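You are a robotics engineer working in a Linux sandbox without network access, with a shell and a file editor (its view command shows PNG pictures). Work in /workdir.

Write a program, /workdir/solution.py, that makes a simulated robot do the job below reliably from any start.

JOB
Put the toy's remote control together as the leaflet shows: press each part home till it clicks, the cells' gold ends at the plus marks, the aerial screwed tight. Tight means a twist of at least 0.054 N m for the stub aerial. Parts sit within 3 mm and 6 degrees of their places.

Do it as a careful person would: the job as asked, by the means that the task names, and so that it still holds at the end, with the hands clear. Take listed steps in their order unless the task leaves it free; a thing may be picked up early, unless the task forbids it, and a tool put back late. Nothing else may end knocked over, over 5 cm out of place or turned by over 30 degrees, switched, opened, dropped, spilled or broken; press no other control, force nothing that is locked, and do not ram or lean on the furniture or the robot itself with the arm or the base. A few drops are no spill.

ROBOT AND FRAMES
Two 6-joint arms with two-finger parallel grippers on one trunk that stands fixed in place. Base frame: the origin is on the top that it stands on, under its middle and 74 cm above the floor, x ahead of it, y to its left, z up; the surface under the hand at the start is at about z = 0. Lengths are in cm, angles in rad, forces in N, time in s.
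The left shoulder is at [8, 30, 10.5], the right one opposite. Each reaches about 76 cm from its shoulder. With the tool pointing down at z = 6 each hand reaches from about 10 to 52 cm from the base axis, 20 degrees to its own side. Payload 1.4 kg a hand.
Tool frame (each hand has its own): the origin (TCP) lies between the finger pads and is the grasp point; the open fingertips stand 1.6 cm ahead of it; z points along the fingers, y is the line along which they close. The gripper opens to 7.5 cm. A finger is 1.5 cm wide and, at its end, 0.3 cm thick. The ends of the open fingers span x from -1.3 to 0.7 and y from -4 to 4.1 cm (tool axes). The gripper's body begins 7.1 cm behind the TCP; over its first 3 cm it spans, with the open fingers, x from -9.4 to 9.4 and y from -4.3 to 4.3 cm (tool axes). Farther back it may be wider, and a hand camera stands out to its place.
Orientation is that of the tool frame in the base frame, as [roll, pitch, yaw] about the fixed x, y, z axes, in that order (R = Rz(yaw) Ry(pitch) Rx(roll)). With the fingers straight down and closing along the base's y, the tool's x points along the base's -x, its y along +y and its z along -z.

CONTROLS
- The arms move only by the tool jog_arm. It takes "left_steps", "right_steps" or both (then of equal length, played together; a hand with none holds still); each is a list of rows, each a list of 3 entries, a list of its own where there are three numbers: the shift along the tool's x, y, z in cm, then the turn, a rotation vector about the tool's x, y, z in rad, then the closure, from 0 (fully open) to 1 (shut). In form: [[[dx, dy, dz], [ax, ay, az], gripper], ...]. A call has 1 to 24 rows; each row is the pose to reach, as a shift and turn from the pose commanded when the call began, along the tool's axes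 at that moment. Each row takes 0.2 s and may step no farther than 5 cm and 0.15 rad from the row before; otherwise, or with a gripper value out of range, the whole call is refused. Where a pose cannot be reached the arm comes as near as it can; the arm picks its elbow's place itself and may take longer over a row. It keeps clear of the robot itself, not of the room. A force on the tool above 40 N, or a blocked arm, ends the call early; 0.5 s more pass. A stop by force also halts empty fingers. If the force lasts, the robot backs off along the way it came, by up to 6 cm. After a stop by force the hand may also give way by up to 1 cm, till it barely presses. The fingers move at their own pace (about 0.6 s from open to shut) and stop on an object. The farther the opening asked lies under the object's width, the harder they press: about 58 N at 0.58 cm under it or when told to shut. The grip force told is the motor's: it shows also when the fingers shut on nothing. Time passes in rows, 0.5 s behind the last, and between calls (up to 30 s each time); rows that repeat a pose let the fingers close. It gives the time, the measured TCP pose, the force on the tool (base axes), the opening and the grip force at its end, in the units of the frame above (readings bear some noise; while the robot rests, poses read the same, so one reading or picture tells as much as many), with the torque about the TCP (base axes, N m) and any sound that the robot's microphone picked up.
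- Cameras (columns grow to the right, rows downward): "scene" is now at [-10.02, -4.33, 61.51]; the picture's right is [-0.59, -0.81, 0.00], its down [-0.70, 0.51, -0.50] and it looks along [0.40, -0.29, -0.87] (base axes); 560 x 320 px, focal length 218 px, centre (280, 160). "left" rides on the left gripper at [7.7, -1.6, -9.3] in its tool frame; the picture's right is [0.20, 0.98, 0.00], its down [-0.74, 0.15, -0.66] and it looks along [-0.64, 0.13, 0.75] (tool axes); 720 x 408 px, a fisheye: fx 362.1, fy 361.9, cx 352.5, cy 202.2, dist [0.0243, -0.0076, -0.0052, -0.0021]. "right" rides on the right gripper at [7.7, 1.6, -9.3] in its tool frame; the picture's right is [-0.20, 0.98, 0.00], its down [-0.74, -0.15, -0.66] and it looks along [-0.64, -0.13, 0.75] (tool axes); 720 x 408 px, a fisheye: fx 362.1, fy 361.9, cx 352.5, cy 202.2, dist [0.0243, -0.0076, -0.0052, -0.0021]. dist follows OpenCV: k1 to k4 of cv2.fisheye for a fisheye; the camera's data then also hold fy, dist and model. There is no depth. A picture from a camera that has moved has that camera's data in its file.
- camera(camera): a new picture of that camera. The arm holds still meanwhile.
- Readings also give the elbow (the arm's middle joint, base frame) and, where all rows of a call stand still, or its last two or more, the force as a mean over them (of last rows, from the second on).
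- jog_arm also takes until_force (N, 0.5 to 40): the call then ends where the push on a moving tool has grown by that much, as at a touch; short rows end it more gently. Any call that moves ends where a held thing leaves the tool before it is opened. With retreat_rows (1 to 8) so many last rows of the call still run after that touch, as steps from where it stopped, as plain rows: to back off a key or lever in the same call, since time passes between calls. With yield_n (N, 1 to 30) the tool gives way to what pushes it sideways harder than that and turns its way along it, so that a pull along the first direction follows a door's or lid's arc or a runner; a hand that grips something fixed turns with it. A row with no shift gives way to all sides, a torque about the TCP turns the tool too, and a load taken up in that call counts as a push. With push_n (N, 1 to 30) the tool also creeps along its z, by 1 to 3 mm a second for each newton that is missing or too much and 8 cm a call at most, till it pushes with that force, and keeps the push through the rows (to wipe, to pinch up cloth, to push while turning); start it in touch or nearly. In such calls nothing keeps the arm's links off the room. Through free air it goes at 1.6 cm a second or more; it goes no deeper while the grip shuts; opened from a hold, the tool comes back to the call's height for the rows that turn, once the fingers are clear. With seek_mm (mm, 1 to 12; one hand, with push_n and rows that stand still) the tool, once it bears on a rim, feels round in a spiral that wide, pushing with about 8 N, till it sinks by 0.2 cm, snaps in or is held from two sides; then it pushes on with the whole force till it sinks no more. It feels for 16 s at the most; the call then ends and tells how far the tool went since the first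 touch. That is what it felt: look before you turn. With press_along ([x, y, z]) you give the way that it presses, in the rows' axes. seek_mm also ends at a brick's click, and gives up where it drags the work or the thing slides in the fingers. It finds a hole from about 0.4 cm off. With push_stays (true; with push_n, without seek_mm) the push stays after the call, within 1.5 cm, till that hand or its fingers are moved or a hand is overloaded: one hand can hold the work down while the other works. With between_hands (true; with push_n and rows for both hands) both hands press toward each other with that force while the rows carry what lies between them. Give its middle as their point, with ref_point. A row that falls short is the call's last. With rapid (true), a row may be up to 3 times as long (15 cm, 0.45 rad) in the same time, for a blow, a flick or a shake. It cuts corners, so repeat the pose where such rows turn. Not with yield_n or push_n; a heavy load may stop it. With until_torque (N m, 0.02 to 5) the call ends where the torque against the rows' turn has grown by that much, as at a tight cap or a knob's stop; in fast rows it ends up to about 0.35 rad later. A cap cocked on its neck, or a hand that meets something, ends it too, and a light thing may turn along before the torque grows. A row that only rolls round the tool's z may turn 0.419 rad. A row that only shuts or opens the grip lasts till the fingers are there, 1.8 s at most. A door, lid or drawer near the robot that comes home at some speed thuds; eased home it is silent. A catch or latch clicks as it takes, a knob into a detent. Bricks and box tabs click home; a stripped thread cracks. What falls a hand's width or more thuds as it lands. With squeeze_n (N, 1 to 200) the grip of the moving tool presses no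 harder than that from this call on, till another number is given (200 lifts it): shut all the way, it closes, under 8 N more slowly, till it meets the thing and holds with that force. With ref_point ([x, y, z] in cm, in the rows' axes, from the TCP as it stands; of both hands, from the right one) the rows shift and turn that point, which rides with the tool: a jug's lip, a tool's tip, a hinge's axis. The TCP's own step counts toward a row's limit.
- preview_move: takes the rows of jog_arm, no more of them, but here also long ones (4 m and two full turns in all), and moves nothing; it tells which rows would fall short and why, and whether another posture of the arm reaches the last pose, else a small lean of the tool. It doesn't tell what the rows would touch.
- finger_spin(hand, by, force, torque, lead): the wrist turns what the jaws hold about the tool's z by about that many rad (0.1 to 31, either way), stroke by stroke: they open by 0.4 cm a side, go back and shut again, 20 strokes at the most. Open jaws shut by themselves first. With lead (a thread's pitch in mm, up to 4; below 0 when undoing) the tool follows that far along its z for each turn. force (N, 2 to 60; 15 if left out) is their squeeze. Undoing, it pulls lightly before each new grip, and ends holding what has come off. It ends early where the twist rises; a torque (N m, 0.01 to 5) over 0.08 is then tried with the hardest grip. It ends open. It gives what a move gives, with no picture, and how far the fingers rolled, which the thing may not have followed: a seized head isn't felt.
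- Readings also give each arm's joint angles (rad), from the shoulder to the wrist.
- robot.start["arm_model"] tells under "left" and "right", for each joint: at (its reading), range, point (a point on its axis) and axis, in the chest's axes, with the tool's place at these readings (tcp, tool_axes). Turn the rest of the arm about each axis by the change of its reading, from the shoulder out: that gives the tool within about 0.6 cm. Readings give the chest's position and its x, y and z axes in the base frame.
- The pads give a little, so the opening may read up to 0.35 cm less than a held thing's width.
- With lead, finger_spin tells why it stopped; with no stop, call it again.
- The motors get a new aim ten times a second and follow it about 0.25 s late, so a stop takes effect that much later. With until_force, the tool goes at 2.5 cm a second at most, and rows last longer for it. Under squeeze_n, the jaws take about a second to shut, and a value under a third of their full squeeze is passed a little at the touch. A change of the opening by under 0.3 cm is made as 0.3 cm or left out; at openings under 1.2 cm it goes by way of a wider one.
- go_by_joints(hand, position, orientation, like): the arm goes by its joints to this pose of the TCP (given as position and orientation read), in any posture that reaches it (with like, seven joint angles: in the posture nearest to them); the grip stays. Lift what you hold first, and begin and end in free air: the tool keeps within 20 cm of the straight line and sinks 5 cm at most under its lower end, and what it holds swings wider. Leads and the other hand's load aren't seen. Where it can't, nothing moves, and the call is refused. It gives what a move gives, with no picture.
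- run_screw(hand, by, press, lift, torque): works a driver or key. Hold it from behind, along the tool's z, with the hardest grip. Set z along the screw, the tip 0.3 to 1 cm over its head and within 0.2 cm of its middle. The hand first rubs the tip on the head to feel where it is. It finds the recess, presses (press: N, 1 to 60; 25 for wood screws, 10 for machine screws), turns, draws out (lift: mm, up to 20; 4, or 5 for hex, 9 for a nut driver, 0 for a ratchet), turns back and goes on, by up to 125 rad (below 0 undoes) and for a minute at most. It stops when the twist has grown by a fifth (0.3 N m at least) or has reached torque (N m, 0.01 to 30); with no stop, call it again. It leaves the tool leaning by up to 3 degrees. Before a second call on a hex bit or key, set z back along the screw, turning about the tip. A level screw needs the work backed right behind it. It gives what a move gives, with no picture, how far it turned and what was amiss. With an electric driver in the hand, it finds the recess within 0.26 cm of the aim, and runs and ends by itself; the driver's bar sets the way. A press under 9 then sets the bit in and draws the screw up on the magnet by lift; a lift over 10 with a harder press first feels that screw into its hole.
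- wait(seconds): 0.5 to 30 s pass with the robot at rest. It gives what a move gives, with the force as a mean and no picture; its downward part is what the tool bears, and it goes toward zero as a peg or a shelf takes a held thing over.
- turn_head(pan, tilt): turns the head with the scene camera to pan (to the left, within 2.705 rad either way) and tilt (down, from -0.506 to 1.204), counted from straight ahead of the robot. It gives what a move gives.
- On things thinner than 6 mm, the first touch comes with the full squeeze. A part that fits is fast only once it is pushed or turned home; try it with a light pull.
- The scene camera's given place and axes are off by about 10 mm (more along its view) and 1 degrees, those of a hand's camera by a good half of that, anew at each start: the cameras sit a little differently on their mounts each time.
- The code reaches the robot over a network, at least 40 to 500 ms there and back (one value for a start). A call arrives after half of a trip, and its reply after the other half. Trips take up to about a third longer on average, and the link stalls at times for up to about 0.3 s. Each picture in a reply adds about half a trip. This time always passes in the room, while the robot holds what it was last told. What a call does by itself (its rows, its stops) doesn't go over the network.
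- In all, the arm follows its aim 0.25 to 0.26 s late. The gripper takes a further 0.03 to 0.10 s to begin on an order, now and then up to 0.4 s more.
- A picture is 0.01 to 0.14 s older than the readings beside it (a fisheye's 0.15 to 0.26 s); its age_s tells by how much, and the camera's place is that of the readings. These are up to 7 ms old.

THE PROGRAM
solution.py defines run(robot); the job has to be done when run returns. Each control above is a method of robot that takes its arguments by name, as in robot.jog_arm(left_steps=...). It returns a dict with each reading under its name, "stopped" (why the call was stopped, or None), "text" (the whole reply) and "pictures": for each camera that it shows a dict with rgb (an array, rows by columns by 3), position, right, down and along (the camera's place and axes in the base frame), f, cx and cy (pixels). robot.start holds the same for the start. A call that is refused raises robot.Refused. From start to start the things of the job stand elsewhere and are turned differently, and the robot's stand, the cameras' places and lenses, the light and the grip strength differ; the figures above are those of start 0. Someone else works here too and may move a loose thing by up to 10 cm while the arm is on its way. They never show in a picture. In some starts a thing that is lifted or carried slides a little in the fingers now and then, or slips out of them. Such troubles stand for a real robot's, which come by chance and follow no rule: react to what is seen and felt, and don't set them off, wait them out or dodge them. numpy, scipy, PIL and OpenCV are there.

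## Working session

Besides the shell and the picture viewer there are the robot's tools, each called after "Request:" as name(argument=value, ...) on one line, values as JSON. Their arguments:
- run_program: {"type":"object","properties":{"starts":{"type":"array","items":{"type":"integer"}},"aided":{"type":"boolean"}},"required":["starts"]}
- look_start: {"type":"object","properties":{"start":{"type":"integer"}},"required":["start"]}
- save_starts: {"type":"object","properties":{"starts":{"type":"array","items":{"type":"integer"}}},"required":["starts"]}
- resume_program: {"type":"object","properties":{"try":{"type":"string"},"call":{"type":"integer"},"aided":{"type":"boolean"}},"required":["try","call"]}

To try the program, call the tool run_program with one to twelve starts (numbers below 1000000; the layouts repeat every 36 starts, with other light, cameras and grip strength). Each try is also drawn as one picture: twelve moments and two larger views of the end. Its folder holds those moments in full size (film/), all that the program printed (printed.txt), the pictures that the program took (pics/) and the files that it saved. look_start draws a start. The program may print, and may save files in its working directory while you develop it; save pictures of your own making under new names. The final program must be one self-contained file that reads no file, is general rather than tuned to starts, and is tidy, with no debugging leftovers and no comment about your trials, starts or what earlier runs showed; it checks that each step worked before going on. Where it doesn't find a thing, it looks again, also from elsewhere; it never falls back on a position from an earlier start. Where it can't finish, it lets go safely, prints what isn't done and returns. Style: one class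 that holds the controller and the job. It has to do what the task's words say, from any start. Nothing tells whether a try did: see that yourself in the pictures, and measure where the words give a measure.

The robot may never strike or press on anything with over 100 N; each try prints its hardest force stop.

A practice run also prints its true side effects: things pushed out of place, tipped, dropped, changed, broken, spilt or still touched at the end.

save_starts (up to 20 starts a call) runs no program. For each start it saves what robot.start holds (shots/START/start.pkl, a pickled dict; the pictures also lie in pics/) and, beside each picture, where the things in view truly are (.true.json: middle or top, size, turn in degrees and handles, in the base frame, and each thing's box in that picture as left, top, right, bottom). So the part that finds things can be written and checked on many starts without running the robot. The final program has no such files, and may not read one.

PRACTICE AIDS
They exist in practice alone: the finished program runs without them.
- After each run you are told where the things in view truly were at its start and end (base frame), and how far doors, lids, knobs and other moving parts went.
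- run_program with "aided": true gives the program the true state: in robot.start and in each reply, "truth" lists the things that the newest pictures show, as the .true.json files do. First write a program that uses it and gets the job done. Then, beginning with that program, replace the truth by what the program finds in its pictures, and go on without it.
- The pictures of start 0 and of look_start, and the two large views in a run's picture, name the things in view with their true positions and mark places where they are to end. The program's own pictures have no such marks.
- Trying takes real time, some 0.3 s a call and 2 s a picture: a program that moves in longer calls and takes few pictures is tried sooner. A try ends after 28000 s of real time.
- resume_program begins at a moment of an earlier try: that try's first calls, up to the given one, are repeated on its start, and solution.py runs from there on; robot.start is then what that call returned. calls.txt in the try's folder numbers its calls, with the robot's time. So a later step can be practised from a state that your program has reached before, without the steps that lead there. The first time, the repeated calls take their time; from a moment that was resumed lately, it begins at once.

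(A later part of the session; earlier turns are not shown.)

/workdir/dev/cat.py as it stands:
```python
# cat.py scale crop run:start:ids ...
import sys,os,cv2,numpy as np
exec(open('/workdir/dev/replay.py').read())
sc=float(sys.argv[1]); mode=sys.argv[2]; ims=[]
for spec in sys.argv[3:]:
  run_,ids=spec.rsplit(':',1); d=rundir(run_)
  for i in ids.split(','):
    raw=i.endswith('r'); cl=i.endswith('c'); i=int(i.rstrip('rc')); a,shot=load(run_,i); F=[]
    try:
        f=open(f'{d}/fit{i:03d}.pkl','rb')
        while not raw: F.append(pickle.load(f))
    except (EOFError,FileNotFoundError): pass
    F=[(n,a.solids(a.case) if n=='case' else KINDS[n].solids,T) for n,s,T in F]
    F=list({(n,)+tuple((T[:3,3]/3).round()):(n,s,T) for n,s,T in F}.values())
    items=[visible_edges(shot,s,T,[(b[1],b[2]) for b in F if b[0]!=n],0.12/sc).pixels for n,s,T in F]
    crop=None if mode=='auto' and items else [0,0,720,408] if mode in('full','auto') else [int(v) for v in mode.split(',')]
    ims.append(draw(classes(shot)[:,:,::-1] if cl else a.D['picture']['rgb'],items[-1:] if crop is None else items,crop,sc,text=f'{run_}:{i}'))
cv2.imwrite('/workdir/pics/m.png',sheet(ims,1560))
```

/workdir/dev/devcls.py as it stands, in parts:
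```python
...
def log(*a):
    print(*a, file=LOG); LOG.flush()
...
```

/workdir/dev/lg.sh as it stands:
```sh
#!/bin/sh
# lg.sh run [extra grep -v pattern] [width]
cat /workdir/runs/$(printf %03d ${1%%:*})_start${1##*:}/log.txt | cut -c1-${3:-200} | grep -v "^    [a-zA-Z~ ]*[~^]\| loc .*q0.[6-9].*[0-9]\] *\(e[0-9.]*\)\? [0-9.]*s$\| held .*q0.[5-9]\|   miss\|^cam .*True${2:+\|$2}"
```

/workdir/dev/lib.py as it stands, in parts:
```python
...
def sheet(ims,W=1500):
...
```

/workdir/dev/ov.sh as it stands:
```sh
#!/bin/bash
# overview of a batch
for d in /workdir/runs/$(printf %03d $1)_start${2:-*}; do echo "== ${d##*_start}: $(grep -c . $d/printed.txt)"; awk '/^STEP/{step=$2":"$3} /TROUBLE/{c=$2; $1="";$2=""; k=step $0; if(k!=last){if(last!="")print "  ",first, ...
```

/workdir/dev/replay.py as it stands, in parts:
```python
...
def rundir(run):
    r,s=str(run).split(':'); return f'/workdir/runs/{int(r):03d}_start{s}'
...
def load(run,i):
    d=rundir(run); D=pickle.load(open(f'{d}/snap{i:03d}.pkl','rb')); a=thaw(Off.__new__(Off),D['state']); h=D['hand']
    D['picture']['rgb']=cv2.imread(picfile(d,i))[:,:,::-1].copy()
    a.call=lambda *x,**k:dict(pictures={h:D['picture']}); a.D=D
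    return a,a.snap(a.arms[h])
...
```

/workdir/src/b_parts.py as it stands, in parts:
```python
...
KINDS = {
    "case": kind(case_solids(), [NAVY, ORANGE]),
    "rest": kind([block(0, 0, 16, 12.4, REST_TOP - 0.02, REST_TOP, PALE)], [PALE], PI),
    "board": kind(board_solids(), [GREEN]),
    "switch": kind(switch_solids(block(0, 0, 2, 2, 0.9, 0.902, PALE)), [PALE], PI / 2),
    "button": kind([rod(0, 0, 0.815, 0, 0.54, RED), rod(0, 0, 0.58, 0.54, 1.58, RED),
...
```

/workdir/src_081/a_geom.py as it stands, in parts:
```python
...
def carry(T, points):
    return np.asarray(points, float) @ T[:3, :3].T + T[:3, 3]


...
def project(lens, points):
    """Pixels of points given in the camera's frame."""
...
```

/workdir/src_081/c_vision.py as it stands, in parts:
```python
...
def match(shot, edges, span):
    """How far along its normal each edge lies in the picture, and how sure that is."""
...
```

Request:
run_program(starts=[228,229,230,231,232,233,234,235,236,237,238,239], aided=true)

```text
start 228: the program ran to its end; ended at 1891 s after 1131 calls; force stops 0; side effects: rc knob0 is still touched; picture: runs/082_start228/film.png
truly, at the start (base frame, cm): remote control case middle [23.0, -2.8, 1.7], turned -150.0 degrees; horn button middle [38.4, -11.6, 0.9], turned 100.0 degrees; battery cell middle [8.7, 12.2, 0.7], turned 145.0 degrees; battery cell middle [27.4, 25.7, 1.0], turned 61.0 degrees; circuit board middle [30.3, 15.9, 2.0], turned -102.0 degrees; lever switch middle [11.9, -19.2, 1.0], turned 55.0 degrees; lever switch middle [29.4, -18.6, 1.0], turned 54.0 degrees; radio module middle [31.9, -12.9, 0.5], turned 41.0 degrees; face cover middle [24.4, -46.4, 0.7], turned 172.0 degrees; lever knob middle [38.5,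 -40.1, 0.6], turned 156.0 degrees; lever knob middle [16.0, -15.0, 0.6], turned 99.0 degrees; stub aerial middle [22.8, 10.5, 4.2], turned -102.0 degrees; battery cover middle [28.6, -32.3, 0.6], turned 57.0 degrees; parts rest middle [27.0, 15.6, 0.8], turned -102.0 degrees; remote control leaflet middle [54.8, -9.2, 13.3], turned -88.0 degrees; core pin holder middle [26.0, 66.5, 1.0], turned -90.0 degrees
truly, at the end (base frame, cm): remote control case middle [23.2, -2.8, 1.7], turned -150.0 degrees; horn button middle [23.8, -3.8, 2.2], turned -2.0 degrees; battery cell middle [8.7, 12.2, 0.7], turned 145.0 degrees; battery cell middle [27.4, 25.7, 1.0], turned 61.0 degrees; lever switch middle [20.3, -5.8, 2.7], turned -151.0 degrees; lever switch middle [27.4, -1.7, 2.7], turned -61.0 degrees; face cover middle [23.8, -3.8, 1.9], turned -150.0 degrees; lever knob middle [27.2, -1.9, 4.7], turned 105.0 degrees; lever knob middle [20.3, -5.8, 3.9], turned -96.0 degrees; stub aerial middle [22.8, 10.5, 4.2], turned -102.0 degrees; battery cover middle [28.6, -32.3, 0.6], turned 57.0 degrees; parts rest middle [27.0, 15.6, 0.8], turned -102.0 degrees; remote control leaflet middle [54.8, -9.2, 13.3], turned -88.0 degrees
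ENOUGH

start 229: the program ran to its end; ended at 1538 s after 1000 calls; force stops 0; side effects: none; picture: runs/082_start229/film.png
truly, at the start (base frame, cm): remote control case middle [32.2, 17.7, 1.7], turned -52.0 degrees; horn button middle [22.0, 7.4, 0.9], turned 101.0 degrees; battery cell middle [16.1, 47.7, 0.7], turned -162.0 degrees; battery cell middle [29.9, 40.5, 1.3], turned -31.0 degrees; circuit board middle [36.3, 42.4, 2.0], turned -98.0 degrees; lever switch middle [18.4, -26.9, 1.0], turned 94.0 degrees; lever switch middle [12.2, 3.6, 1.0], turned -68.0 degrees; radio module middle [32.1, -20.7, 0.5], turned 26.0 degrees; face cover middle [27.4, -1.1, 0.7], turned 3.0 degrees; lever knob middle [43.9, -2.8, 0.6], turned 143.0 degrees; lever knob middle [38.8, 5.7, 0.6], turned 92.0 degrees; stub aerial middle [29.2, 36.5, 4.2], turned -98.0 degrees; battery cover middle [10.7, 14.5, 0.6], turned 156.0 degrees; parts rest middle [33.0, 41.8, 0.8], turned -98.0 degrees; remote control leaflet middle [59.7, 27.1, 13.3], turned -90.0 degrees
truly, at the end (base frame, cm): remote control case middle [23.8, -8.8, 1.7], turned 169.0 degrees; horn button middle [23.5, -10.0, 2.2], turned 134.0 degrees; battery cell middle [21.4, -6.4, 1.4], turned 168.0 degrees; lever switch middle [27.5, -10.8, 2.7], turned 80.0 degrees; face cover middle [23.5, -10.0, 1.9], turned 169.0 degrees; lever knob middle [19.5, -9.2, 3.9], turned -78.0 degrees; lever knob middle [27.6, -10.7, 3.9], turned -60.0 degrees; stub aerial middle [16.8, -8.7, 6.3], turned 59.0 degrees; battery cover middle [24.1, -6.9, 1.8], turned 169.0 degrees; parts rest middle [33.0, 41.8, 0.8], turned -98.0 degrees; remote control leaflet middle [59.7, 27.1, 13.3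], turned -90.0 degrees

start 230: the program ran to its end; ended at 1334 s after 960 calls; force stops 0; side effects: none; picture: runs/082_start230/film.png
truly, at the start (base frame, cm): remote control case middle [21.6, 3.9, 1.7], turned -4.0 degrees; horn button middle [21.4, -23.1, 0.9], turned 5.0 degrees; battery cell middle [11.7, 21.7, 0.7], turned -105.0 degrees; battery cell middle [35.8, 19.4, 1.3], turned 95.0 degrees; circuit board middle [42.9, 12.8, 2.0], turned -90.0 degrees; lever switch middle [22.9, -8.6, 1.0], turned -29.0 degrees; lever switch middle [39.2, -17.7, 1.0], turned -84.0 degrees; radio module middle [44.0, -7.5, 0.5], turned 54.0 degrees; face cover middle [26.0, -36.4, 0.7], turned -25.0 degrees; stub aerial middle [36.6, 6.0, 4.2], turned -90.0 degrees; battery cover middle [32.8, -11.5, 0.6], turned 88.0 degrees; parts rest middle [39.7, 11.8, 0.8], turned -90.0 degrees; remote control leaflet middle [59.7, 2.3, 13.3], turned -90.0 degrees
truly, at the end (base frame, cm): remote control case middle [22.1, 4.9, 1.7], turned -11.0 degrees; horn button middle [22.3, 6.0, 2.2], turned 9.0 degrees; battery cell middle [19.0, 3.6, 1.4], turned -10.0 degrees; lever switch middle [26.3, 5.2, 2.7], turned -11.0 degrees; lever switch middle [18.3, 6.9, 2.7], turned 169.0 degrees; face cover middle [22.3, 6.1, 1.9], turned -12.0 degrees; lever knob middle [26.3, 5.2, 3.9], turned 177.0 degrees; lever knob middle [18.3, 6.9, 3.9], turned 144.0 degrees; stub aerial middle [29.0, 4.7, 6.3], turned 102.0 degrees; battery cover middle [21.7, 3.0, 1.8], turned 168.0 degrees; parts rest middle [39.7, 11.8, 0.8], turned -90.0 degrees; remote control leaflet middle [59.7, 2.3, 13.3], turned -90.0 degrees

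start 231: the program ran to its end; ended at 1550 s after 1053 calls; force stops 0; side effects: none; picture: runs/082_start231/film.png
truly, at the start (base frame, cm): remote control case middle [4.9, -13.8, 1.7], turned -26.0 degrees; horn button middle [23.6, -31.4, 0.9], turned 20.0 degrees; battery cell middle [37.4, -1.2, 0.7], turned 91.0 degrees; battery cell middle [23.1, 22.2, 1.3], turned -119.0 degrees; circuit board middle [25.9, 18.4, 2.0], turned -119.0 degrees; lever switch middle [37.4, -36.0, 1.0], turned -175.0 degrees; lever switch middle [22.3, -8.8, 1.0], turned 154.0 degrees; face cover middle [32.4, -21.4, 0.7], turned 103.0 degrees; lever knob middle [28.0, -39.6, 0.6], turned 116.0 degrees; lever knob middle [41.7, -39.2, 0.6], turned 37.0 degrees; stub aerial middle [17.2, 15.4, 4.2], turned -119.0 degrees; battery cover middle [42.6, -15.0, 0.6], turned -98.0 degrees; parts rest middle [22.7, 19.1, 0.8], turned -119.0 degrees; remote control leaflet middle [56.5, -11.7, 13.3], turned -92.0 degrees; core pin holder middle [26.0, 66.5, 1.0], turned -90.0 degrees
truly, at the end (base frame, cm): remote control case middle [25.7, 0.2, 1.7], turned -37.0 degrees; horn button middle [26.4, 1.1, 2.2], turned 13.0 degrees; battery cell middle [26.8, -3.0, 1.4], turned -39.0 degrees; battery cell middle [22.3, 0.4, 1.4], turned -38.0 degrees; lever switch middle [23.1, 3.6, 2.7], turned -127.0 degrees; face cover middle [26.4, 1.2, 1.9], turned -37.0 degrees; lever knob middle [29.7, -1.3, 3.9], turned -134.0 degrees; lever knob middle [23.1, 3.6, 3.9], turned 28.0 degrees; stub aerial middle [31.8, -2.9, 6.3], turned 64.0 degrees; battery cover middle [24.5, -1.3, 1.8], turned -37.0 degrees; parts rest middle [22.7, 19.1, 0.8], turned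 -119.0 degrees; remote control leaflet middle [56.5, -11.7, 13.3], turned -92.0 degrees; core pin holder middle [26.0, 66.5, 1.0], turned -90.0 degrees

start 232: the program ran to its end; ended at 1381 s after 913 calls; force stops 0; side effects: none; picture: runs/082_start232/film.png
truly, at the start (base frame, cm): remote control case middle [13.6, 3.8, 1.7], turned 174.0 degrees; battery cell middle [47.8, 20.5, 0.7], turned 96.0 degrees; battery cell middle [42.2, 13.4, 0.7], turned -110.0 degrees; circuit board middle [32.7, 20.0, 2.0], turned -90.0 degrees; lever switch middle [34.1, -15.9, 1.0], turned 13.0 degrees; lever switch middle [41.2, -15.3, 1.0], turned 111.0 degrees; radio module middle [25.6, -2.3, 0.5], turned 144.0 degrees; face cover middle [28.5, -25.5, 0.7], turned 89.0 degrees; lever knob middle [45.1, 4.6, 0.6], turned -67.0 degrees; lever knob middle [34.8, -23.4, 0.6], turned -143.0 degrees; stub aerial middle [26.5, 13.2, 4.2], turned -90.0 degrees; battery cover middle [36.1, -8.5, 0.6], turned -16.0 degrees; parts rest middle [29.5, 19.0, 0.8], turned -90.0 degrees; remote control leaflet middle [59.0, -5.6, 13.3], turned -87.0 degrees; core pin holder middle [31.0, 71.5, 1.0], turned -90.0 degrees
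truly, at the end (base frame, cm): remote control case middle [19.8, -0.5, 1.7], turned -111.0 degrees; horn button middle [20.9, -1.0, 2.2], turned -120.0 degrees; battery cell middle [19.0, 2.8, 1.3], turned -112.0 degrees; battery cell middle [17.0, -2.5, 1.4], turned -112.0 degrees; lever switch middle [19.4, -4.8, 2.7], turned 69.0 degrees; lever switch middle [22.3, 2.9, 2.7], turned -110.0 degrees; face cover middle [20.9, -0.9, 1.9], turned -111.0 degrees; lever knob middle [22.3, 2.9, 3.9], turned 62.0 degrees; lever knob middle [19.4, -4.8, 3.9], turned 125.0 degrees; stub aerial middle [18.5, -7.3, 6.3], turned 155.0 degrees; battery cover middle [18.0, 0.2, 1.8], turned 69.0 degrees; parts rest middle [29.5, 19.0, 0.8], turned -90.0 degrees; remote control leaflet middle [59.0, -5.6, 13.3], turned -87.0 degrees

start 233: the program ran to its end; ended at 1436 s after 909 calls; force stops 0; side effects: none; picture: runs/082_start233/film.png
truly, at the start (base frame, cm): remote control case middle [24.6, 6.8, 1.7], turned 153.0 degrees; horn button middle [18.9, -6.3, 0.9], turned 147.0 degrees; battery cell middle [20.3, 21.2, 0.7], turned 61.0 degrees; battery cell middle [23.6, 29.2, 0.7], turned -92.0 degrees; circuit board middle [38.9, 23.8, 2.0], turned -124.0 degrees; lever switch middle [9.4, 0.9, 1.0], turned -127.0 degrees; lever switch middle [37.4, -7.8, 1.0], turned -53.0 degrees; radio module middle [-3.0, -18.6, 0.5], turned -91.0 degrees; face cover middle [22.9, -26.4, 0.7], turned -139.0 degrees; lever knob middle [41.9, 0.0, 0.6], turned 156.0 degrees; lever knob middle [32.2, -6.0, 0.6], turned 45.0 degrees; stub aerial middle [30.0, 21.6, 4.2], turned -124.0 degrees; battery cover middle [6.7, -12.5, 0.6], turned 136.0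 degrees; parts rest middle [35.7, 24.7, 0.8], turned -124.0 degrees; remote control leaflet middle [56.9, 6.2, 13.3], turned -89.0 degrees
truly, at the end (base frame, cm): remote control case middle [23.5, 4.6, 1.7], turned 129.0 degrees; horn button middle [22.6, 3.9, 2.2], turned -105.0 degrees; battery cell middle [23.2, 8.0, 1.4], turned 127.0 degrees; battery cell middle [26.7, 3.6, 1.3], turned 128.0 degrees; lever switch middle [25.2, 0.7, 2.7], turned 130.0 degrees; face cover middle [22.6, 3.9, 1.9], turned 128.0 degrees; lever knob middle [25.1, 0.7, 3.9], turned -23.0 degrees; lever knob middle [20.0, 7.1, 3.9], turned -125.0 degrees; stub aerial middle [18.3, 9.2, 6.3], turned 55.0 degrees; battery cover middle [25.0, 5.8, 1.8], turned 129.0 degrees; parts rest middle [35.7, 24.7, 0.8], turned -124.0 degrees; remote control leaflet middle [56.9, 6.2, 13.3], turned -89.0 degrees

start 234: the program ran to its end; ended at 1345 s after 893 calls; force stops 0; side effects: none; picture: runs/082_start234/film.png
truly, at the start (base frame, cm): remote control case middle [33.5, -24.6, 1.7], turned 157.0 degrees; horn button middle [22.5, -22.4, 0.9], turned -145.0 degrees; battery cell middle [43.2, 7.7, 0.7], turned -108.0 degrees; battery cell middle [46.7, -3.3, 0.7], turned 102.0 degrees; circuit board middle [21.5, 14.7, 2.0], turned -69.0 degrees; lever switch middle [13.8, -13.8, 1.0], turned -92.0 degrees; lever switch middle [30.2, -54.6, 1.0], turned -8.0 degrees; radio module middle [14.7, -49.3, 0.5], turned -92.0 degrees; face cover middle [29.2, -39.2, 0.7], turned -125.0 degrees; lever knob middle [30.1, -8.4, 0.6], turned 108.0 degrees; lever knob middle [29.7, -49.7, 0.6], turned 33.0 degrees; stub aerial middle [18.1, 6.1, 4.2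], turned -69.0 degrees; battery cover middle [39.4, -8.2, 0.6], turned -88.0 degrees; remote control leaflet middle [59.4, -10.2, 13.3], turned -90.0 degrees; parts rest middle [18.9, 12.6, 0.8], turned -69.0 degrees; core pin holder middle [31.0, 61.5, 1.0], turned -90.0 degrees
truly, at the end (base frame, cm): remote control case middle [18.0, -6.3, 1.7], turned -36.0 degrees; horn button middle [18.7, -5.4, 2.2], turned -147.0 degrees; battery cell middle [14.6, -6.2, 1.4], turned -35.0 degrees; lever switch middle [15.4, -3.0, 2.7], turned 54.0 degrees; face cover middle [18.7, -5.4, 1.9], turned -36.0 degrees; lever knob middle [22.0, -7.8, 3.9], turned 79.0 degrees; lever knob middle [15.4, -3.0, 3.9], turned -146.0 degrees; stub aerial middle [24.2, -9.3, 6.3], turned 164.0 degrees; battery cover middle [16.9, -7.9, 1.8], turned -36.0 degrees; parts rest middle [18.9, 12.6, 0.8], turned -69.0 degrees; core pin holder middle [31.0, 61.5, 1.0], turned -90.0 degrees; remote control leaflet middle [59.4, -10.2, 13.3], turned -90.0 degrees

start 235: the program ran to its end; ended at 1416 s after 933 calls; force stops 0; side effects: none; picture: runs/082_start235/film.png
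truly, at the start (base frame, cm): remote control case middle [20.8, 2.4, 1.7], turned 171.0 degrees; horn button middle [15.6, -13.5, 0.9], turned -94.0 degrees; battery cell middle [21.8, 11.5, 0.7], turned -135.0 degrees; battery cell middle [28.4, 37.2, 0.7], turned -130.0 degrees; circuit board middle [41.9, 26.8, 2.0], turned -83.0 degrees; lever switch middle [14.9, -23.3, 1.0], turned -101.0 degrees; lever switch middle [23.8, -17.5, 1.0], turned -100.0 degrees; radio module middle [18.9, -18.0, 0.5], turned 83.0 degrees; face cover middle [33.8, -22.7, 0.7], turned -46.0 degrees; lever knob middle [26.6, -13.3, 0.6], turned 165.0 degrees; lever knob middle [50.2, -25.1, 0.6], turned 90.0 degrees; stub aerial middle [36.6, 19.3, 4.2], turned -83.0 degrees; battery cover middle [38.8, 0.4, 0.6], turned -144.0 degrees; parts rest middle [38.9, 25.4, 0.8], turned -83.0 degrees; remote control leaflet middle [60.3, 3.7, 13.3], turned -91.0 degrees
truly, at the end (base frame, cm): remote control case middle [21.2, 0.6, 1.7], turned -37.0 degrees; horn button middle [21.9, 1.5, 2.2], turned -89.0 degrees; lever switch middle [18.6, 4.0, 2.7], turned -38.0 degrees; lever switch middle [25.2, -1.0, 2.7], turned -37.0 degrees; face cover middle [21.9, 1.5, 1.9], turned -37.0 degrees; lever knob middle [25.2, -1.0, 3.9], turned 173.0 degrees; lever knob middle [18.6, 4.0, 3.9], turned 125.0 degrees; stub aerial middle [27.3, -2.6, 6.3], turned 62.0 degrees; battery cover middle [20.0, -0.9, 1.8], turned 143.0 degrees; parts rest middle [38.9, 25.4, 0.8], turned -83.0 degrees; remote control leaflet middle [60.3, 3.7, 13.3], turned -91.0 degrees

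start 236: the program ran to its end; ended at 1530 s after 1011 calls; force stops 0; side effects: none; picture: runs/082_start236/film.png
truly, at the start (base frame, cm): remote control case middle [32.0, -0.2, 1.7], turned 175.0 degrees; battery cell middle [43.1, 8.2, 0.7], turned -176.0 degrees; battery cell middle [22.1, 13.4, 1.3], turned 172.0 degrees; circuit board middle [31.4, 16.5, 2.0], turned -95.0 degrees; lever switch middle [7.9, -0.6, 1.0], turned 70.0 degrees; lever switch middle [29.6, -29.9, 1.0], turned -178.0 degrees; radio module middle [14.7, -22.0, 0.5], turned -159.0 degrees; face cover middle [27.0, -23.8, 0.7], turned -175.0 degrees; lever knob middle [44.2, -1.8, 0.6], turned 52.0 degrees; lever knob middle [26.3, -40.7, 0.6], turned -124.0 degrees; stub aerial middle [24.6, 10.3, 4.2], turned -95.0 degrees; battery cover middle [15.5, -10.5, 0.6], turned 154.0 degrees; parts rest middle [28.1, 15.8, 0.8], turned -95.0 degrees; remote control leaflet middle [60.0, -16.5, 13.3], turned -93.0 degrees; core pin holder middle [31.0, 66.5, 1.0], turned -90.0 degrees
truly, at the end (base frame, cm): remote control case middle [21.4, 0.9, 1.7], turned -41.0 degrees; horn button middle [22.2, 1.7, 2.2], turned 14.0 degrees; battery cell middle [18.1, 1.3, 1.4], turned -43.0 degrees; lever switch middle [25.3, -1.0, 2.7], turned 140.0 degrees; lever switch middle [19.1, 4.4, 2.7], turned -41.0 degrees; face cover middle [22.2, 1.8, 1.9], turned -41.0 degrees; lever knob middle [25.3, -1.0, 3.9], turned -92.0 degrees; lever knob middle [19.1, 4.4, 3.9], turned -144.0 degrees; stub aerial middle [27.3, -2.7, 6.3], turned 18.0 degrees; battery cover middle [20.2, -0.6, 1.8], turned 139.0 degrees; parts rest middle [28.1, 15.8, 0.8], turned -95.0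 degrees; core pin holder middle [31.0, 66.5, 1.0], turned -90.0 degrees; remote control leaflet middle [60.0, -16.5, 13.3], turned -93.0 degrees

start 237: the program ran to its end; ended at 1294 s after 915 calls; force stops 0; side effects: none; picture: runs/082_start237/film.png
truly, at the start (base frame, cm): remote control case middle [19.9, -3.0, 1.7], turned 104.0 degrees; horn button middle [24.1, -41.9, 0.9], turned 22.0 degrees; battery cell middle [23.8, 32.0, 0.7], turned 5.0 degrees; battery cell middle [16.3, 16.6, 0.7], turned -86.0 degrees; circuit board middle [32.7, 20.0, 2.0], turned -90.0 degrees; lever switch middle [18.0, -19.3, 1.0], turned -115.0 degrees; lever switch middle [29.6, -9.3, 1.0], turned -160.0 degrees; radio module middle [25.8, -16.1, 0.5], turned 62.0 degrees; face cover middle [40.4, -31.8, 0.7], turned -4.0 degrees; lever knob middle [22.4, -22.7, 0.6], turned -48.0 degrees; lever knob middle [24.3, -31.2, 0.6], turned 77.0 degrees; stub aerial middle [26.5, 13.2, 4.2], turned -90.0 degrees; battery cover middle [41.7, 2.2, 0.6], turned 75.0 degrees; parts rest middle [29.5, 19.0, 0.8], turned -90.0 degrees; remote control leaflet middle [60.8, -5.5, 13.3], turned -87.0 degrees; core pin holder middle [31.0, 71.5, 1.0], turned -90.0 degrees
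truly, at the end (base frame, cm): remote control case middle [21.6, -1.7, 1.7], turned -37.0 degrees; horn button middle [22.3, -0.8, 2.2], turned -33.0 degrees; battery cell middle [22.7, -4.9, 1.4], turned -38.0 degrees; lever switch middle [19.0, 1.7, 2.7], turned 54.0 degrees; lever switch middle [25.6, -3.2, 2.7], turned -37.0 degrees; face cover middle [22.3, -0.7, 1.9], turned -37.0 degrees; lever knob middle [25.6, -3.2, 3.9], turned -70.0 degrees; lever knob middle [19.0, 1.7, 3.9], turned 27.0 degrees; stub aerial middle [27.8, -4.8, 6.3], turned 49.0 degrees; battery cover middle [20.5, -3.2, 1.8], turned -37.0 degrees; parts rest middle [29.5, 19.0, 0.8], turned -90.0 degrees; remote control leaflet middle [60.8, -5.5, 13.3], turned -87.0 degrees

start 238: the program ran to its end; ended at 2044 s after 1284 calls; force stops 1, the hardest at 40 N; side effects: none; picture: runs/082_start238/film.png
truly, at the start (base frame, cm): remote control case middle [27.4, -18.0, 1.7], turned 78.0 degrees; horn button middle [26.4, -30.9, 0.9], turned 34.0 degrees; battery cell middle [21.1, 8.5, 1.0], turned -14.0 degrees; battery cell middle [10.3, 8.8, 0.7], turned 58.0 degrees; circuit board middle [32.7, 10.0, 2.0], turned -90.0 degrees; lever switch middle [21.2, -4.2, 1.0], turned -65.0 degrees; lever switch middle [47.1, -33.1, 1.0], turned 72.0 degrees; radio module middle [35.1, -28.0, 0.5], turned 2.0 degrees; face cover middle [40.9, -46.8, 0.7], turned 164.0 degrees; lever knob middle [39.2, -32.7, 0.6], turned 53.0 degrees; stub aerial middle [26.5, 3.2, 4.2], turned -90.0 degrees; battery cover middle [7.9, -8.8, 0.6], turned 170.0 degrees; parts rest middle [29.5, 9.0, 0.8], turned -90.0 degrees; remote control leaflet middle [53.8, -2.4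, 13.3], turned -109.0 degrees; core pin holder middle [31.0, 61.5, 1.0], turned -90.0 degrees
truly, at the end (base frame, cm): remote control case middle [20.1, -4.1, 1.7], turned 150.0 degrees; horn button middle [19.5, -5.1, 2.2], turned -97.0 degrees; lever switch middle [16.0, -3.1, 2.7], turned -120.0 degrees; lever switch middle [23.0, -7.2, 2.7], turned 59.0 degrees; face cover middle [19.5, -5.2, 1.9], turned 150.0 degrees; lever knob middle [16.0, -3.0, 3.9], turned 137.0 degrees; lever knob middle [23.0, -7.2, 3.9], turned 147.0 degrees; stub aerial middle [13.6, -1.7, 6.3], turned 30.0 degrees; battery cover middle [21.1, -2.5, 1.8], turned 150.0 degrees; parts rest middle [29.5, 9.0, 0.8], turned -90.0 degrees; remote control leaflet middle [53.8, -2.4, 13.3], turned -109.0 degrees

start 239: the program ran to its end; ended at 1457 s after 878 calls; force stops 0; side effects: none; picture: runs/082_start239/film.png
truly, at the start (base frame, cm): remote control case middle [16.7, -7.2, 1.7], turned -171.0 degrees; battery cell middle [33.5, 22.4, 0.7], turned -15.0 degrees; battery cell middle [11.4, 7.8, 0.7], turned -65.0 degrees; circuit board middle [34.1, 9.9, 2.0], turned -91.0 degrees; lever switch middle [10.2, -52.2, 1.0], turned -102.0 degrees; lever switch middle [24.4, -27.6, 1.0], turned -176.0 degrees; radio module middle [43.5, -40.2, 0.5], turned -30.0 degrees; face cover middle [34.1, -40.3, 0.7], turned -83.0 degrees; lever knob middle [42.7, -10.4, 0.6], turned 174.0 degrees; lever knob middle [15.2, -17.0, 0.6], turned 157.0 degrees; stub aerial middle [27.7, 3.3, 4.2], turned -91.0 degrees; battery cover middle [36.5, -22.2, 0.6], turned -56.0 degrees; remote control leaflet middle [61.7, -17.6, 13.3], turned -89.0 degrees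; parts rest middle [30.9, 9.0, 0.8], turned -91.0 degrees; core pin holder middle [31.0, 61.5, 1.0], turned -90.0 degrees
truly, at the end (base frame, cm): remote control case middle [20.0, -5.8, 1.7], turned -35.0 degrees; horn button middle [20.7, -4.8, 2.2], turned 166.0 degrees; battery cell middle [16.6, -5.7, 1.4], turned -36.0 degrees; battery cell middle [21.2, -8.9, 1.4], turned -37.0 degrees; lever switch middle [17.3, -2.5, 2.7], turned 55.0 degrees; face cover middle [20.7, -4.8, 1.9], turned -35.0 degrees; lever knob middle [17.3, -2.5, 3.9], turned 105.0 degrees; lever knob middle [24.0, -7.1, 3.9], turned 124.0 degrees; stub aerial middle [26.3, -8.6, 6.3], turned 175.0 degrees; battery cover middle [18.9, -7.3, 1.8], turned 145.0 degrees; parts rest middle [30.8, 8.9, 0.8], turned -91.0 degrees; core pin holder middle [31.0, 61.5, 1.0], turned -90.0 degrees; remote control leaflet middle [61.7, -17.6, 13.3], turned -89.0 degrees
```

```bash
cd /workdir; dev/ov.sh 82; dev/lg.sh 82:228 | awk '/^STEP 12/{f=1} f' | grep -v "^   floor\|^   hold" | sed -E 's/([0-9]\.[0-9]{2})[0-9]+/\1/g' | cut -c1-150 | head -90
```

```text
== 228: 1
   SLIP knob [36.2, -15.09, 17.43, -14.47, 11.69, 148.48] since grip 9.1
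   LANDED [([39.2, -17.4, 0.7], [-0.3, 1.8], -59.0, 89)]
   c448 12:knob  the knob has slipped out x1
   c557 12:knob  the knob does not go onto its pins x7
== 229: 0
   c548 13:aerial  a pose is out of reach x1
== 230: 0
== 231: 0
   c57 4:settle_case  a pose is out of reach x1
   c265 7:switch  the lying switch has been moved x1
   SLIP knob [33.29, -27.57, 6.09, -0.17, -0.8, -13.94] since grip 3.0
   LANDED [([31.3, -33.9, 0.6], [0.0, 1.2], 108.0, 0)]
   c485 11:knob  the knob has slipped out x1
== 232: 0
== 233: 0
== 234: 0
   c426 12:knob  the knob has been moved x1
== 235: 0
   c205 7:switch  the lying switch has been moved x1
== 236: 0
   c164 6:switch  no hand can take the lying switch x1
== 237: 0
== 238: 0
   c1029 13:aerial  the aerial is not tight x1
== 239: 0
STEP 12 knob CHECKPOINT 431
   plan c433 ('knob', 'right', (0.0), (0.0), None)
   touch c441 5.32 40.68 0.44 178.7 1.25 -133.91 F -0.2 -0.2 3.5 o 3.08
   grip c446 1.36 56.9 [-0.2, 0.4, 0.0]
   !! c448 stopped in row 21 (right hand): the held thing left the tool; the commanded pose is now the measured one ['heard: thud', 'stopped in row 21
   TROUBLE c448 the knob has slipped out
   SLIP knob [36.2, -15.09, 17.43, -14.47, 11.69, 148.48] since grip 9.1
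      at jog:1039 < jog:2616 < play:1049 < go:1130 < travel:1155 < approach:1831 < bring:2325 < fit_part:2404
   LANDED [([39.2, -17.4, 0.7], [-0.3, 1.8], -59.0, 89)]
   plan c453 ('lying knob', 'right', (0.43), (4.96e-10), None)
   touch c463 -7.13 20.74 0.65 -179.02 30.19 2.54 F 0.7 0.6 3.3 o 3.1
   grip c469 1.39 56.9 [0.1, 0.5, 0.4]
   touch c474 -5.5 21.73 0.85 -59.54 -0.79 -179.99 F 0.6 1.4 3.7 o 1.36
   plan c479 ('knob', 'right', (0.28), (0.0), None)
   touch c490 -5.81 20.54 0.28 -179.4 -1.61 106.74 F -0.4 0.3 4.8 o 3.08
   grip c496 1.39 57.2 [-0.8, 0.0, -0.6]
   touch c509 -4.01 1.22 4.01 0.05 0.04 179.82 F 0.5 0.2 4.7 o 1.39
   TAP c510 -3.95 1.2 4.02 0.52 0.41 179.93 F 0.5 0.2 4.7 o 1.39
      truth [([-4.04, 1.41, 4.7], [4.0, 5.3], 168, 179), ([4.1, 1.1, 3.9], [3.3, 4.5], 54, 0)]
   touch c512 -4.25 1.09 4.04 0.22 -0.05 -179.92 F -0.2 1.3 5.4 o 1.39
   TAP c513 -4.26 1.1 4.04 -0.34 -0.07 -179.96 F -0.2 1.3 5.4 o 1.39
      truth [([-4.27, 1.2, 4.7], [4.1, 5.3], 168, 179), ([4.1, 1.1, 3.9], [3.3, 4.5], 54, 0)]
   touch c515 -4.06 1.26 4.08 -0.45 -0.12 -179.96 F -0.5 0.9 4.5 o 1.39
   TAP c516 -4.05 1.25 4.07 -0.61 0.06 179.99 F -0.5 0.9 4.5 o 1.39
      truth [([-4.09, 1.32, 4.7], [4.1, 5.3], 168, 180), ([4.1, 1.1, 3.9], [3.3, 4.5], 54, 0)]
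   touch c518 -4.13 1.11 4.03 -0.03 -0.24 179.97 F -1.3 -0.6 4.9 o 1.39
   TAP c519 -4.13 1.1 4.06 -0.33 -0.14 -180.0 F -1.3 -0.6 4.9 o 1.39
      truth [([-4.14, 1.23, 4.7], [4.0, 5.3], 168, 179), ([4.1, 1.1, 3.9], [3.3, 4.5], 54, 0)]
   press c520 -4.05 1.07 3.93 -0.23 0.04 -179.88 F 0.4 0.3 11.5 o 1.39
   press c521 -4.04 1.08 3.87 -0.23 0.04 -179.88 F -0.7 -0.7 14.3 o 1.39
   press c522 -3.96 1.0 3.82 -0.29 0.45 -179.86 F -1.0 -1.1 17.6 o 1.39
   press c523 -4.14 1.06 4.05 -0.34 -0.39 -179.78 F -1.3 -2.2 2.9 o 1.39
   TAP c524 -4.17 1.12 4.06 -0.26 -0.32 -179.93 F -1.3 -2.2 2.9 o 1.39
      truth [([-4.22, 1.28, 4.7], [4.0, 5.3], 168, 179), ([4.1, 1.1, 3.9], [3.3, 4.5], 54, 0)]
   touch c526 -4.1 1.32 4.05 -0.2 0.22 179.97 F 0.9 0.2 5.3 o 1.39
   TAP c527 -4.04 1.27 4.07 -0.25 0.5 -179.82 F 0.9 0.2 5.3 o 1.39
      truth [([-4.17, 1.37, 4.7], [4.0, 5.3], 168, 179), ([4.1, 1.1, 3.9], [3.3, 4.5], 54, 0)]
   touch c529 -4.13 1.08 4.09 0.16 0.43 180.0 F 0.6 1.5 5.0 o 1.39
   TAP c530 -4.15 1.11 4.06 -0.28 0.22 179.91 F 0.6 1.5 5.0 o 1.39
      truth [([-4.27, 1.2, 4.7], [4.0, 5.3], 168, 178), ([4.1, 1.1, 3.9], [3.3, 4.5], 54, 0)]
   touch c533 -3.92 1.15 4.05 -0.27 0.34 179.86 F 1.0 0.1 4.6 o 1.39
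   TAP c534 -3.93 1.19 4.05 -0.38 0.44 179.96 F 1.0 0.1 4.6 o 1.39
      truth [([-4.0, 1.27, 4.7], [4.0, 5.3], 168, 178), ([4.1, 1.1, 3.9], [3.3, 4.5], 54, 0)]
   touch c536 -4.19 1.06 4.06 0.24 -0.34 179.9 F 0.2 0.1 4.3 o 1.39
 held 537 knob () q0.48 s0.47 n46 d [0.01, 0.0, 0.0] [-0.0, 0.2, -0.0] open 1.39
   TAP c537 -4.14 1.04 4.07 0.07 -0.38 179.94 F 0.2 0.1 4.3 o 1.39
      truth [([-4.19, 1.15, 4.7], [4.0, 5.3], 168, 178), ([4.1, 1.1, 3.9], [3.3, 4.5], 54, 0)]
   touch c539 -4.23 1.27 4.06 0.3 -0.19 179.88 F 0.3 1.0 5.7 o 1.39
   TAP c540 -4.24 1.19 4.05 -0.01 -0.21 179.92 F 0.3 1.0 5.7 o 1.39
      truth [([-4.31, 1.33, 4.7], [4.0, 5.3], 168, 177), ([4.1, 1.1, 3.9], [3.3, 4.5], 54, 0)]
   press c541 -4.16 1.11 3.93 0.12 0.05 -179.9 F 0.0 -0.7 11.0 o 1.39
   press c542 -4.13 1.13 3.88 0.12 0.05 -179.9 F -0.4 0.2 15.4 o 1.39
   press c543 -4.1 1.16 3.81 0.22 0.11 -179.79 F -0.8 -1.4 19.1 o 1.39
   press c544 -4.28 1.23 4.04 0.04 -0.3 -179.92 F -1.2 0.3 3.3 o 1.39
   TAP c545 -4.27 1.24 4.06 0.04 -0.47 -179.89 F -1.2 0.3 3.3 o 1.39
      truth [([-4.4, 1.38, 4.7], [4.0, 5.3], 168, 177), ([4.1, 1.1, 3.9], [3.3, 4.5], 54, 0)]
   touch c547 -4.13 1.11 4.09 -0.5 0.41 -179.83 F 1.0 1.1 3.9 o 1.39
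   TAP c548 -4.19 1.26 4.05 -0.68 0.44 179.96 F 1.0 1.1 3.9 o 1.39
      truth [([-4.31, 1.33, 4.7], [4.0, 5.3], 168, 178), ([4.1, 1.1, 3.9], [3.3, 4.5], 54, 0)]
   touch c550 -3.86 1.07 4.04 0.08 0.02 179.91 F 0.8 0.0 4.2 o 1.39
   TAP c551 -3.85 1.07 4.05 0.0 0.09 179.98 F 0.8 0.0 4.2 o 1.39
      truth [([-3.96, 1.13, 4.7], [4.0, 5.3], 168, 177), ([4.01, 1.15, 3.9], [3.3, 4.5], 54, 0)]
   touch c553 -4.07 0.97 4.06 -0.0 -0.03 179.97 F 0.5 0.6 3.0 o 1.39
   TAP c554 -4.06 0.95 4.05 0.01 0.07 179.95 F 0.5 0.6 3.0 o 1.39
      truth [([-4.15, 1.01, 4.7], [4.0, 5.3], 168, 177), ([4.01, 1.15, 3.9], [3.3, 4.5], 54, 0)]
   press c555 -3.97 0.88 3.93 0.06 0.1 -179.94 F 0.2 -0.5 12.1 o 1.39
   press c556 -4.07 0.96 4.04 0.13 -0.2 179.76 F -0.4 0.4 3.4 o 1.39
   TAP c557 -4.08 0.97 4.06 0.04 -0.26 179.77 F -0.4 0.4 3.4 o 1.39
      truth [([-4.24, 1.06, 4.7], [4.0, 5.3], 167, 177), ([4.01, 1.15, 3.9], [3.3, 4.5], 54, 0)]
   TROUBLE c557 the knob does not go onto its pins
      at insert:1886 < bring:2326 < fit_part:2404
   pull c560 ((1.16), [(0.33), (0.84)])
   sticks False [([-4.24, 1.06, 5.8], [5.2, 6.5], 167, 177), ([4.01, 1.15, 3.9], [3.3, 4.5], 54, 0)]
   touch c566 -5.33 9.26 0.06 0.66 1.01 -30.71 F -0.6 -0.9 3.8 o 1.39
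   plan c574 ('knob', 'right', (0.10), (0.0), None)
   touch c582 -5.51 9.01 0.08 -179.23 0.0 20.91 F 0.7 0.7 2.2 o 3.08
   grip c588 1.36 56.7 [-0.2, -0.6, 0.0]
 held 591 knob () q0.05 s0.15 n39 d [-0.1, -0.06, -0.0] [-0.0, 0.1, -0.1] open 1.36
 held 594 knob () q0.06 s0.20 n41 d [0.01, -0.0, 0.0] [-0.0, 0.1, 0.0] open 1.36
   touch c600 -4.21 1.08 3.95 0.12 -0.1 -119.82 F 0.6 0.7 4.5 o 1.36
   TAP c601 -4.22 1.08 3.95 0.03 -0.16 -119.92 F 0.6 0.7 4.5 o 1.36
      truth [([-4.11, 0.87, 4.7], [4.0, 5.4], -133, 174), ([4.01, 1.15, 3.9], [3.3, 4.5], 54, 0)]
   touch c603 -4.01 1.13 4.01 0.16 -0.17 -119.91 F 1.8 0.5 3.9 o 1.36
   TAP c604 -3.97 1.09 4.02 -0.01 0.04 -119.88 F 1.8 0.5 3.9 o 1.36
      truth [([-3.93, 1.0, 4.7], [4.0, 5.4], -133, 174), ([4.01, 1.15, 3.9], [3.3, 4.5], 54, 0)]
   touch c606 -4.08 1.24 4.03 -0.06 -0.13 -119.89 F 0.8 0.4 4.1 o 1.36
   TAP c607 -4.09 1.24 4.03 -0.1 0.25 -119.89 F 0.8 0.4 4.1 o 1.36
      truth [([-4.05, 1.18, 4.7], [4.0, 5.4], -133, 174), ([4.06, 1.23, 3.9], [3.3, 4.5], 54, 0)]
   press c608 -4.05 1.29 3.88 -0.42 0.4 -120.01 F 0.1 -0.9 10.6 o 1.36
   press c609 -4.1 1.21 4.03 -0.08 -0.11 -120.02 F 1.3 -0.6 3.8 o 1.36
```

```bash
cd /workdir && python - <<'EOF'
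import glob,re,collections
C=collections.defaultdict(list); n=0
for d in sorted(glob.glob('runs/0[4-9]*_start*')):
    try: L=open(d+'/log.txt').read().split('\n')
    except: continue
    full=any(l.startswith('STEP 0') for l in L); n+=full
    if not full: continue
    for i,l in enumerate(L):
        m=re.match(r'   SLIP ([a-z ]+) \[(.*?)\]',l)
        if m:
            z=float(m[2].split(',')[2]); land=next((x for x in L[i+1:i+40] if 'LANDED' in x or 'SLIP' in x),'')
            t=re.findall(r', (\d+)\)',land) if 'LANDED' in land else ['?']
            C[m[1]].append((round(z),'/'.join(t),d[5:].replace('_start',':')))
print(n)
for k,v in C.items(): print(k,len(v),[(a,b)+((c,) if b not in('0','?') else ()) for a,b,c in v])
EOF
python dev/cat.py 3 auto 82:228:451,453,457,460,479,484,487,574,578 2>&1 | tail -2; grep "^ loc 4[5-8]" runs/082_start228/log.txt | grep knob | cut -c1-120
```

```text
136
face cover 3 [(5, '0'), (4, '0'), (4, '0')]
case 9 [(5, '0'), (6, '?'), (5, '0'), (4, '0'), (6, '8', '081:217'), (4, '0'), (5, '0'), (4, '0'), (5, '0')]
lying switch 5 [(6, '90/90', '042:112'), (5, '90/90', '045:127'), (10, '90', '081:220'), (2, '90/0', '081:222'), (6, '115', '081:222')]
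board 5 [(12, '4', '042:117'), (6, '0'), (3, '0'), (15, '13', '081:225'), (5, '0')]
aerial 1 [(8, '94', '045:127')]
switch 4 [(6, '0'), (4, '0/0', '049:156'), (6, '0/115', '049:166'), (4, '0')]
module 2 [(4, '0'), (4, '0')]
cell 5 [(6, '6', '047:138'), (5, '44', '047:138'), (6, '34/19', '049:165'), (6, '10', '060:175'), (5, '12/19', '078:201')]
battery cover 3 [(4, '0'), (5, '0'), (9, '3', '048:152')]
propped switch 1 [(4, '90', '049:166')]
knob 3 [(8, '180', '049:166'), (17, '89', '082:228'), (6, '0')]
  File "<string>", line 16, in load
FileNotFoundError: [Errno 2] No such file or directory: '/workdir/runs/082_start228/snap457.pkl'
 loc 47 l knob q0.75 s0.53 n25 [15.99, -15.06, -0.03, 0.04, 0.09, 46.89] e0.1 0.1s
 loc 453 r lying knob q0.86 s0.70 n63 [39.38, -17.54, -0.54, 0.45, -0.02, -54.41] e0.2 1.6s
 loc 456 r lying knob q0.89 s0.68 n107 [39.57, -17.33, -0.45, 1.18, 0.06, -60.14] e0.4 0.1s
 loc 459 r lying knob q0.91 s0.64 n133 [39.46, -17.21, -0.39, 0.85, 0.03, -57.6] e0.3 0.2s
 loc 479 r knob q0.90 s0.74 n84 [38.16, -18.01, -0.09, 0.35, 0.54, 17.26] e0.1 0.2s
 loc 482 r knob q0.95 s0.63 n117 [38.07, -17.87, -0.16, -0.48, -0.18, 27.71] e0.0 0.1s
 loc 485 r knob q0.89 s0.63 n128 [38.05, -17.85, -0.16, -0.36, 0.23, 22.52] e0.1 0.1s
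```

```bash
cd /workdir && grep "^ loc" runs/082_start228/log.txt | grep " knob" | awk '{print $2}' | tr '\n' ' ' | cut -c1-300; python dev/cat.py 4 auto 82:228:433,436,439,453,456,459,479,482,485 2>&1 | tail -2; cat dev/cat.py
```

```text
43 47 49 51 53 394 399 402 433 436 439 453 456 459 479 482 485 574 577 580 672 675 678 767 770 773 856 860 865 946 949 954 1044 1048 1052 
# cat.py scale crop run:start:ids ...
import sys,os,cv2,numpy as np
exec(open('/workdir/dev/replay.py').read())
sc=float(sys.argv[1]); mode=sys.argv[2]; ims=[]
for spec in sys.argv[3:]:
  run_,ids=spec.rsplit(':',1); d=rundir(run_)
  for i in ids.split(','):
    raw=i.endswith('r'); cl=i.endswith('c'); i=int(i.rstrip('rc')); a,shot=load(run_,i); F=[]
    try:
        f=open(f'{d}/fit{i:03d}.pkl','rb')
        while not raw: F.append(pickle.load(f))
    except (EOFError,FileNotFoundError): pass
    F=[(n,a.solids(a.case) if n=='case' else KINDS[n].solids,T) for n,s,T in F]
    F=list({(n,)+tuple((T[:3,3]/3).round()):(n,s,T) for n,s,T in F}.values())
    items=[visible_edges(shot,s,T,[(b[1],b[2]) for b in F if b[0]!=n],0.12/sc).pixels for n,s,T in F]
    crop=None if mode=='auto' and items else [0,0,720,408] if mode in('full','auto') else [int(v) for v in mode.split(',')]
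    ims.append(draw(classes(shot)[:,:,::-1] if cl else a.D['picture']['rgb'],items[-1:] if crop is None else items,crop,sc,text=f'{run_}:{i}'))
cv2.imwrite('/workdir/pics/m.png',sheet(ims,1560))
```

```bash
cd /workdir && cat > dev/raw.py <<'EOF'
# raw.py name halfsize scale run:start:ids ... : plain, brightened crops about the last fit of that name
import sys,os,cv2,numpy as np
exec(open('/workdir/dev/replay.py').read())
name=sys.argv[1]; half=int(sys.argv[2]); sc=float(sys.argv[3]); ims=[]
for spec in sys.argv[4:]:
  run_,ids=spec.rsplit(':',1); d=rundir(run_)
  for i in map(int,ids.split(',')):
    a,shot=load(run_,i); F=[]
    try:
        f=open(f'{d}/fit{i:03d}.pkl','rb')
        while 1: F.append(pickle.load(f))
    except (EOFError,FileNotFoundError): pass
    F=[x for x in F if name in x[0]]
    if not F: continue
    n,_,T=F[-1]; u,v=project(shot.lens,carry(T,KINDS[n].middle)); im=cv2.getRectSubPix(a.D['picture']['rgb'],(2*half,2*half),(float(u),float(v)))
    im=(255*(im/255.)**0.6).astype(np.uint8); im=cv2.resize(im,None,fx=sc,fy=sc,interpolation=cv2.INTER_CUBIC)[:,:,::-1].copy()
    cv2.putText(im,f'{run_}:{i} {n}',(2,12),0,0.4,(0,0,255)); ims.append(im)
cv2.imwrite('/workdir/pics/m.png',sheet(ims,1560))
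EOF
python dev/raw.py knob 32 4 82:228:433,436,439,453,456,459,479,482,485,574,577,580,672,675,678,767,770,773
```

```text
(no output)
```

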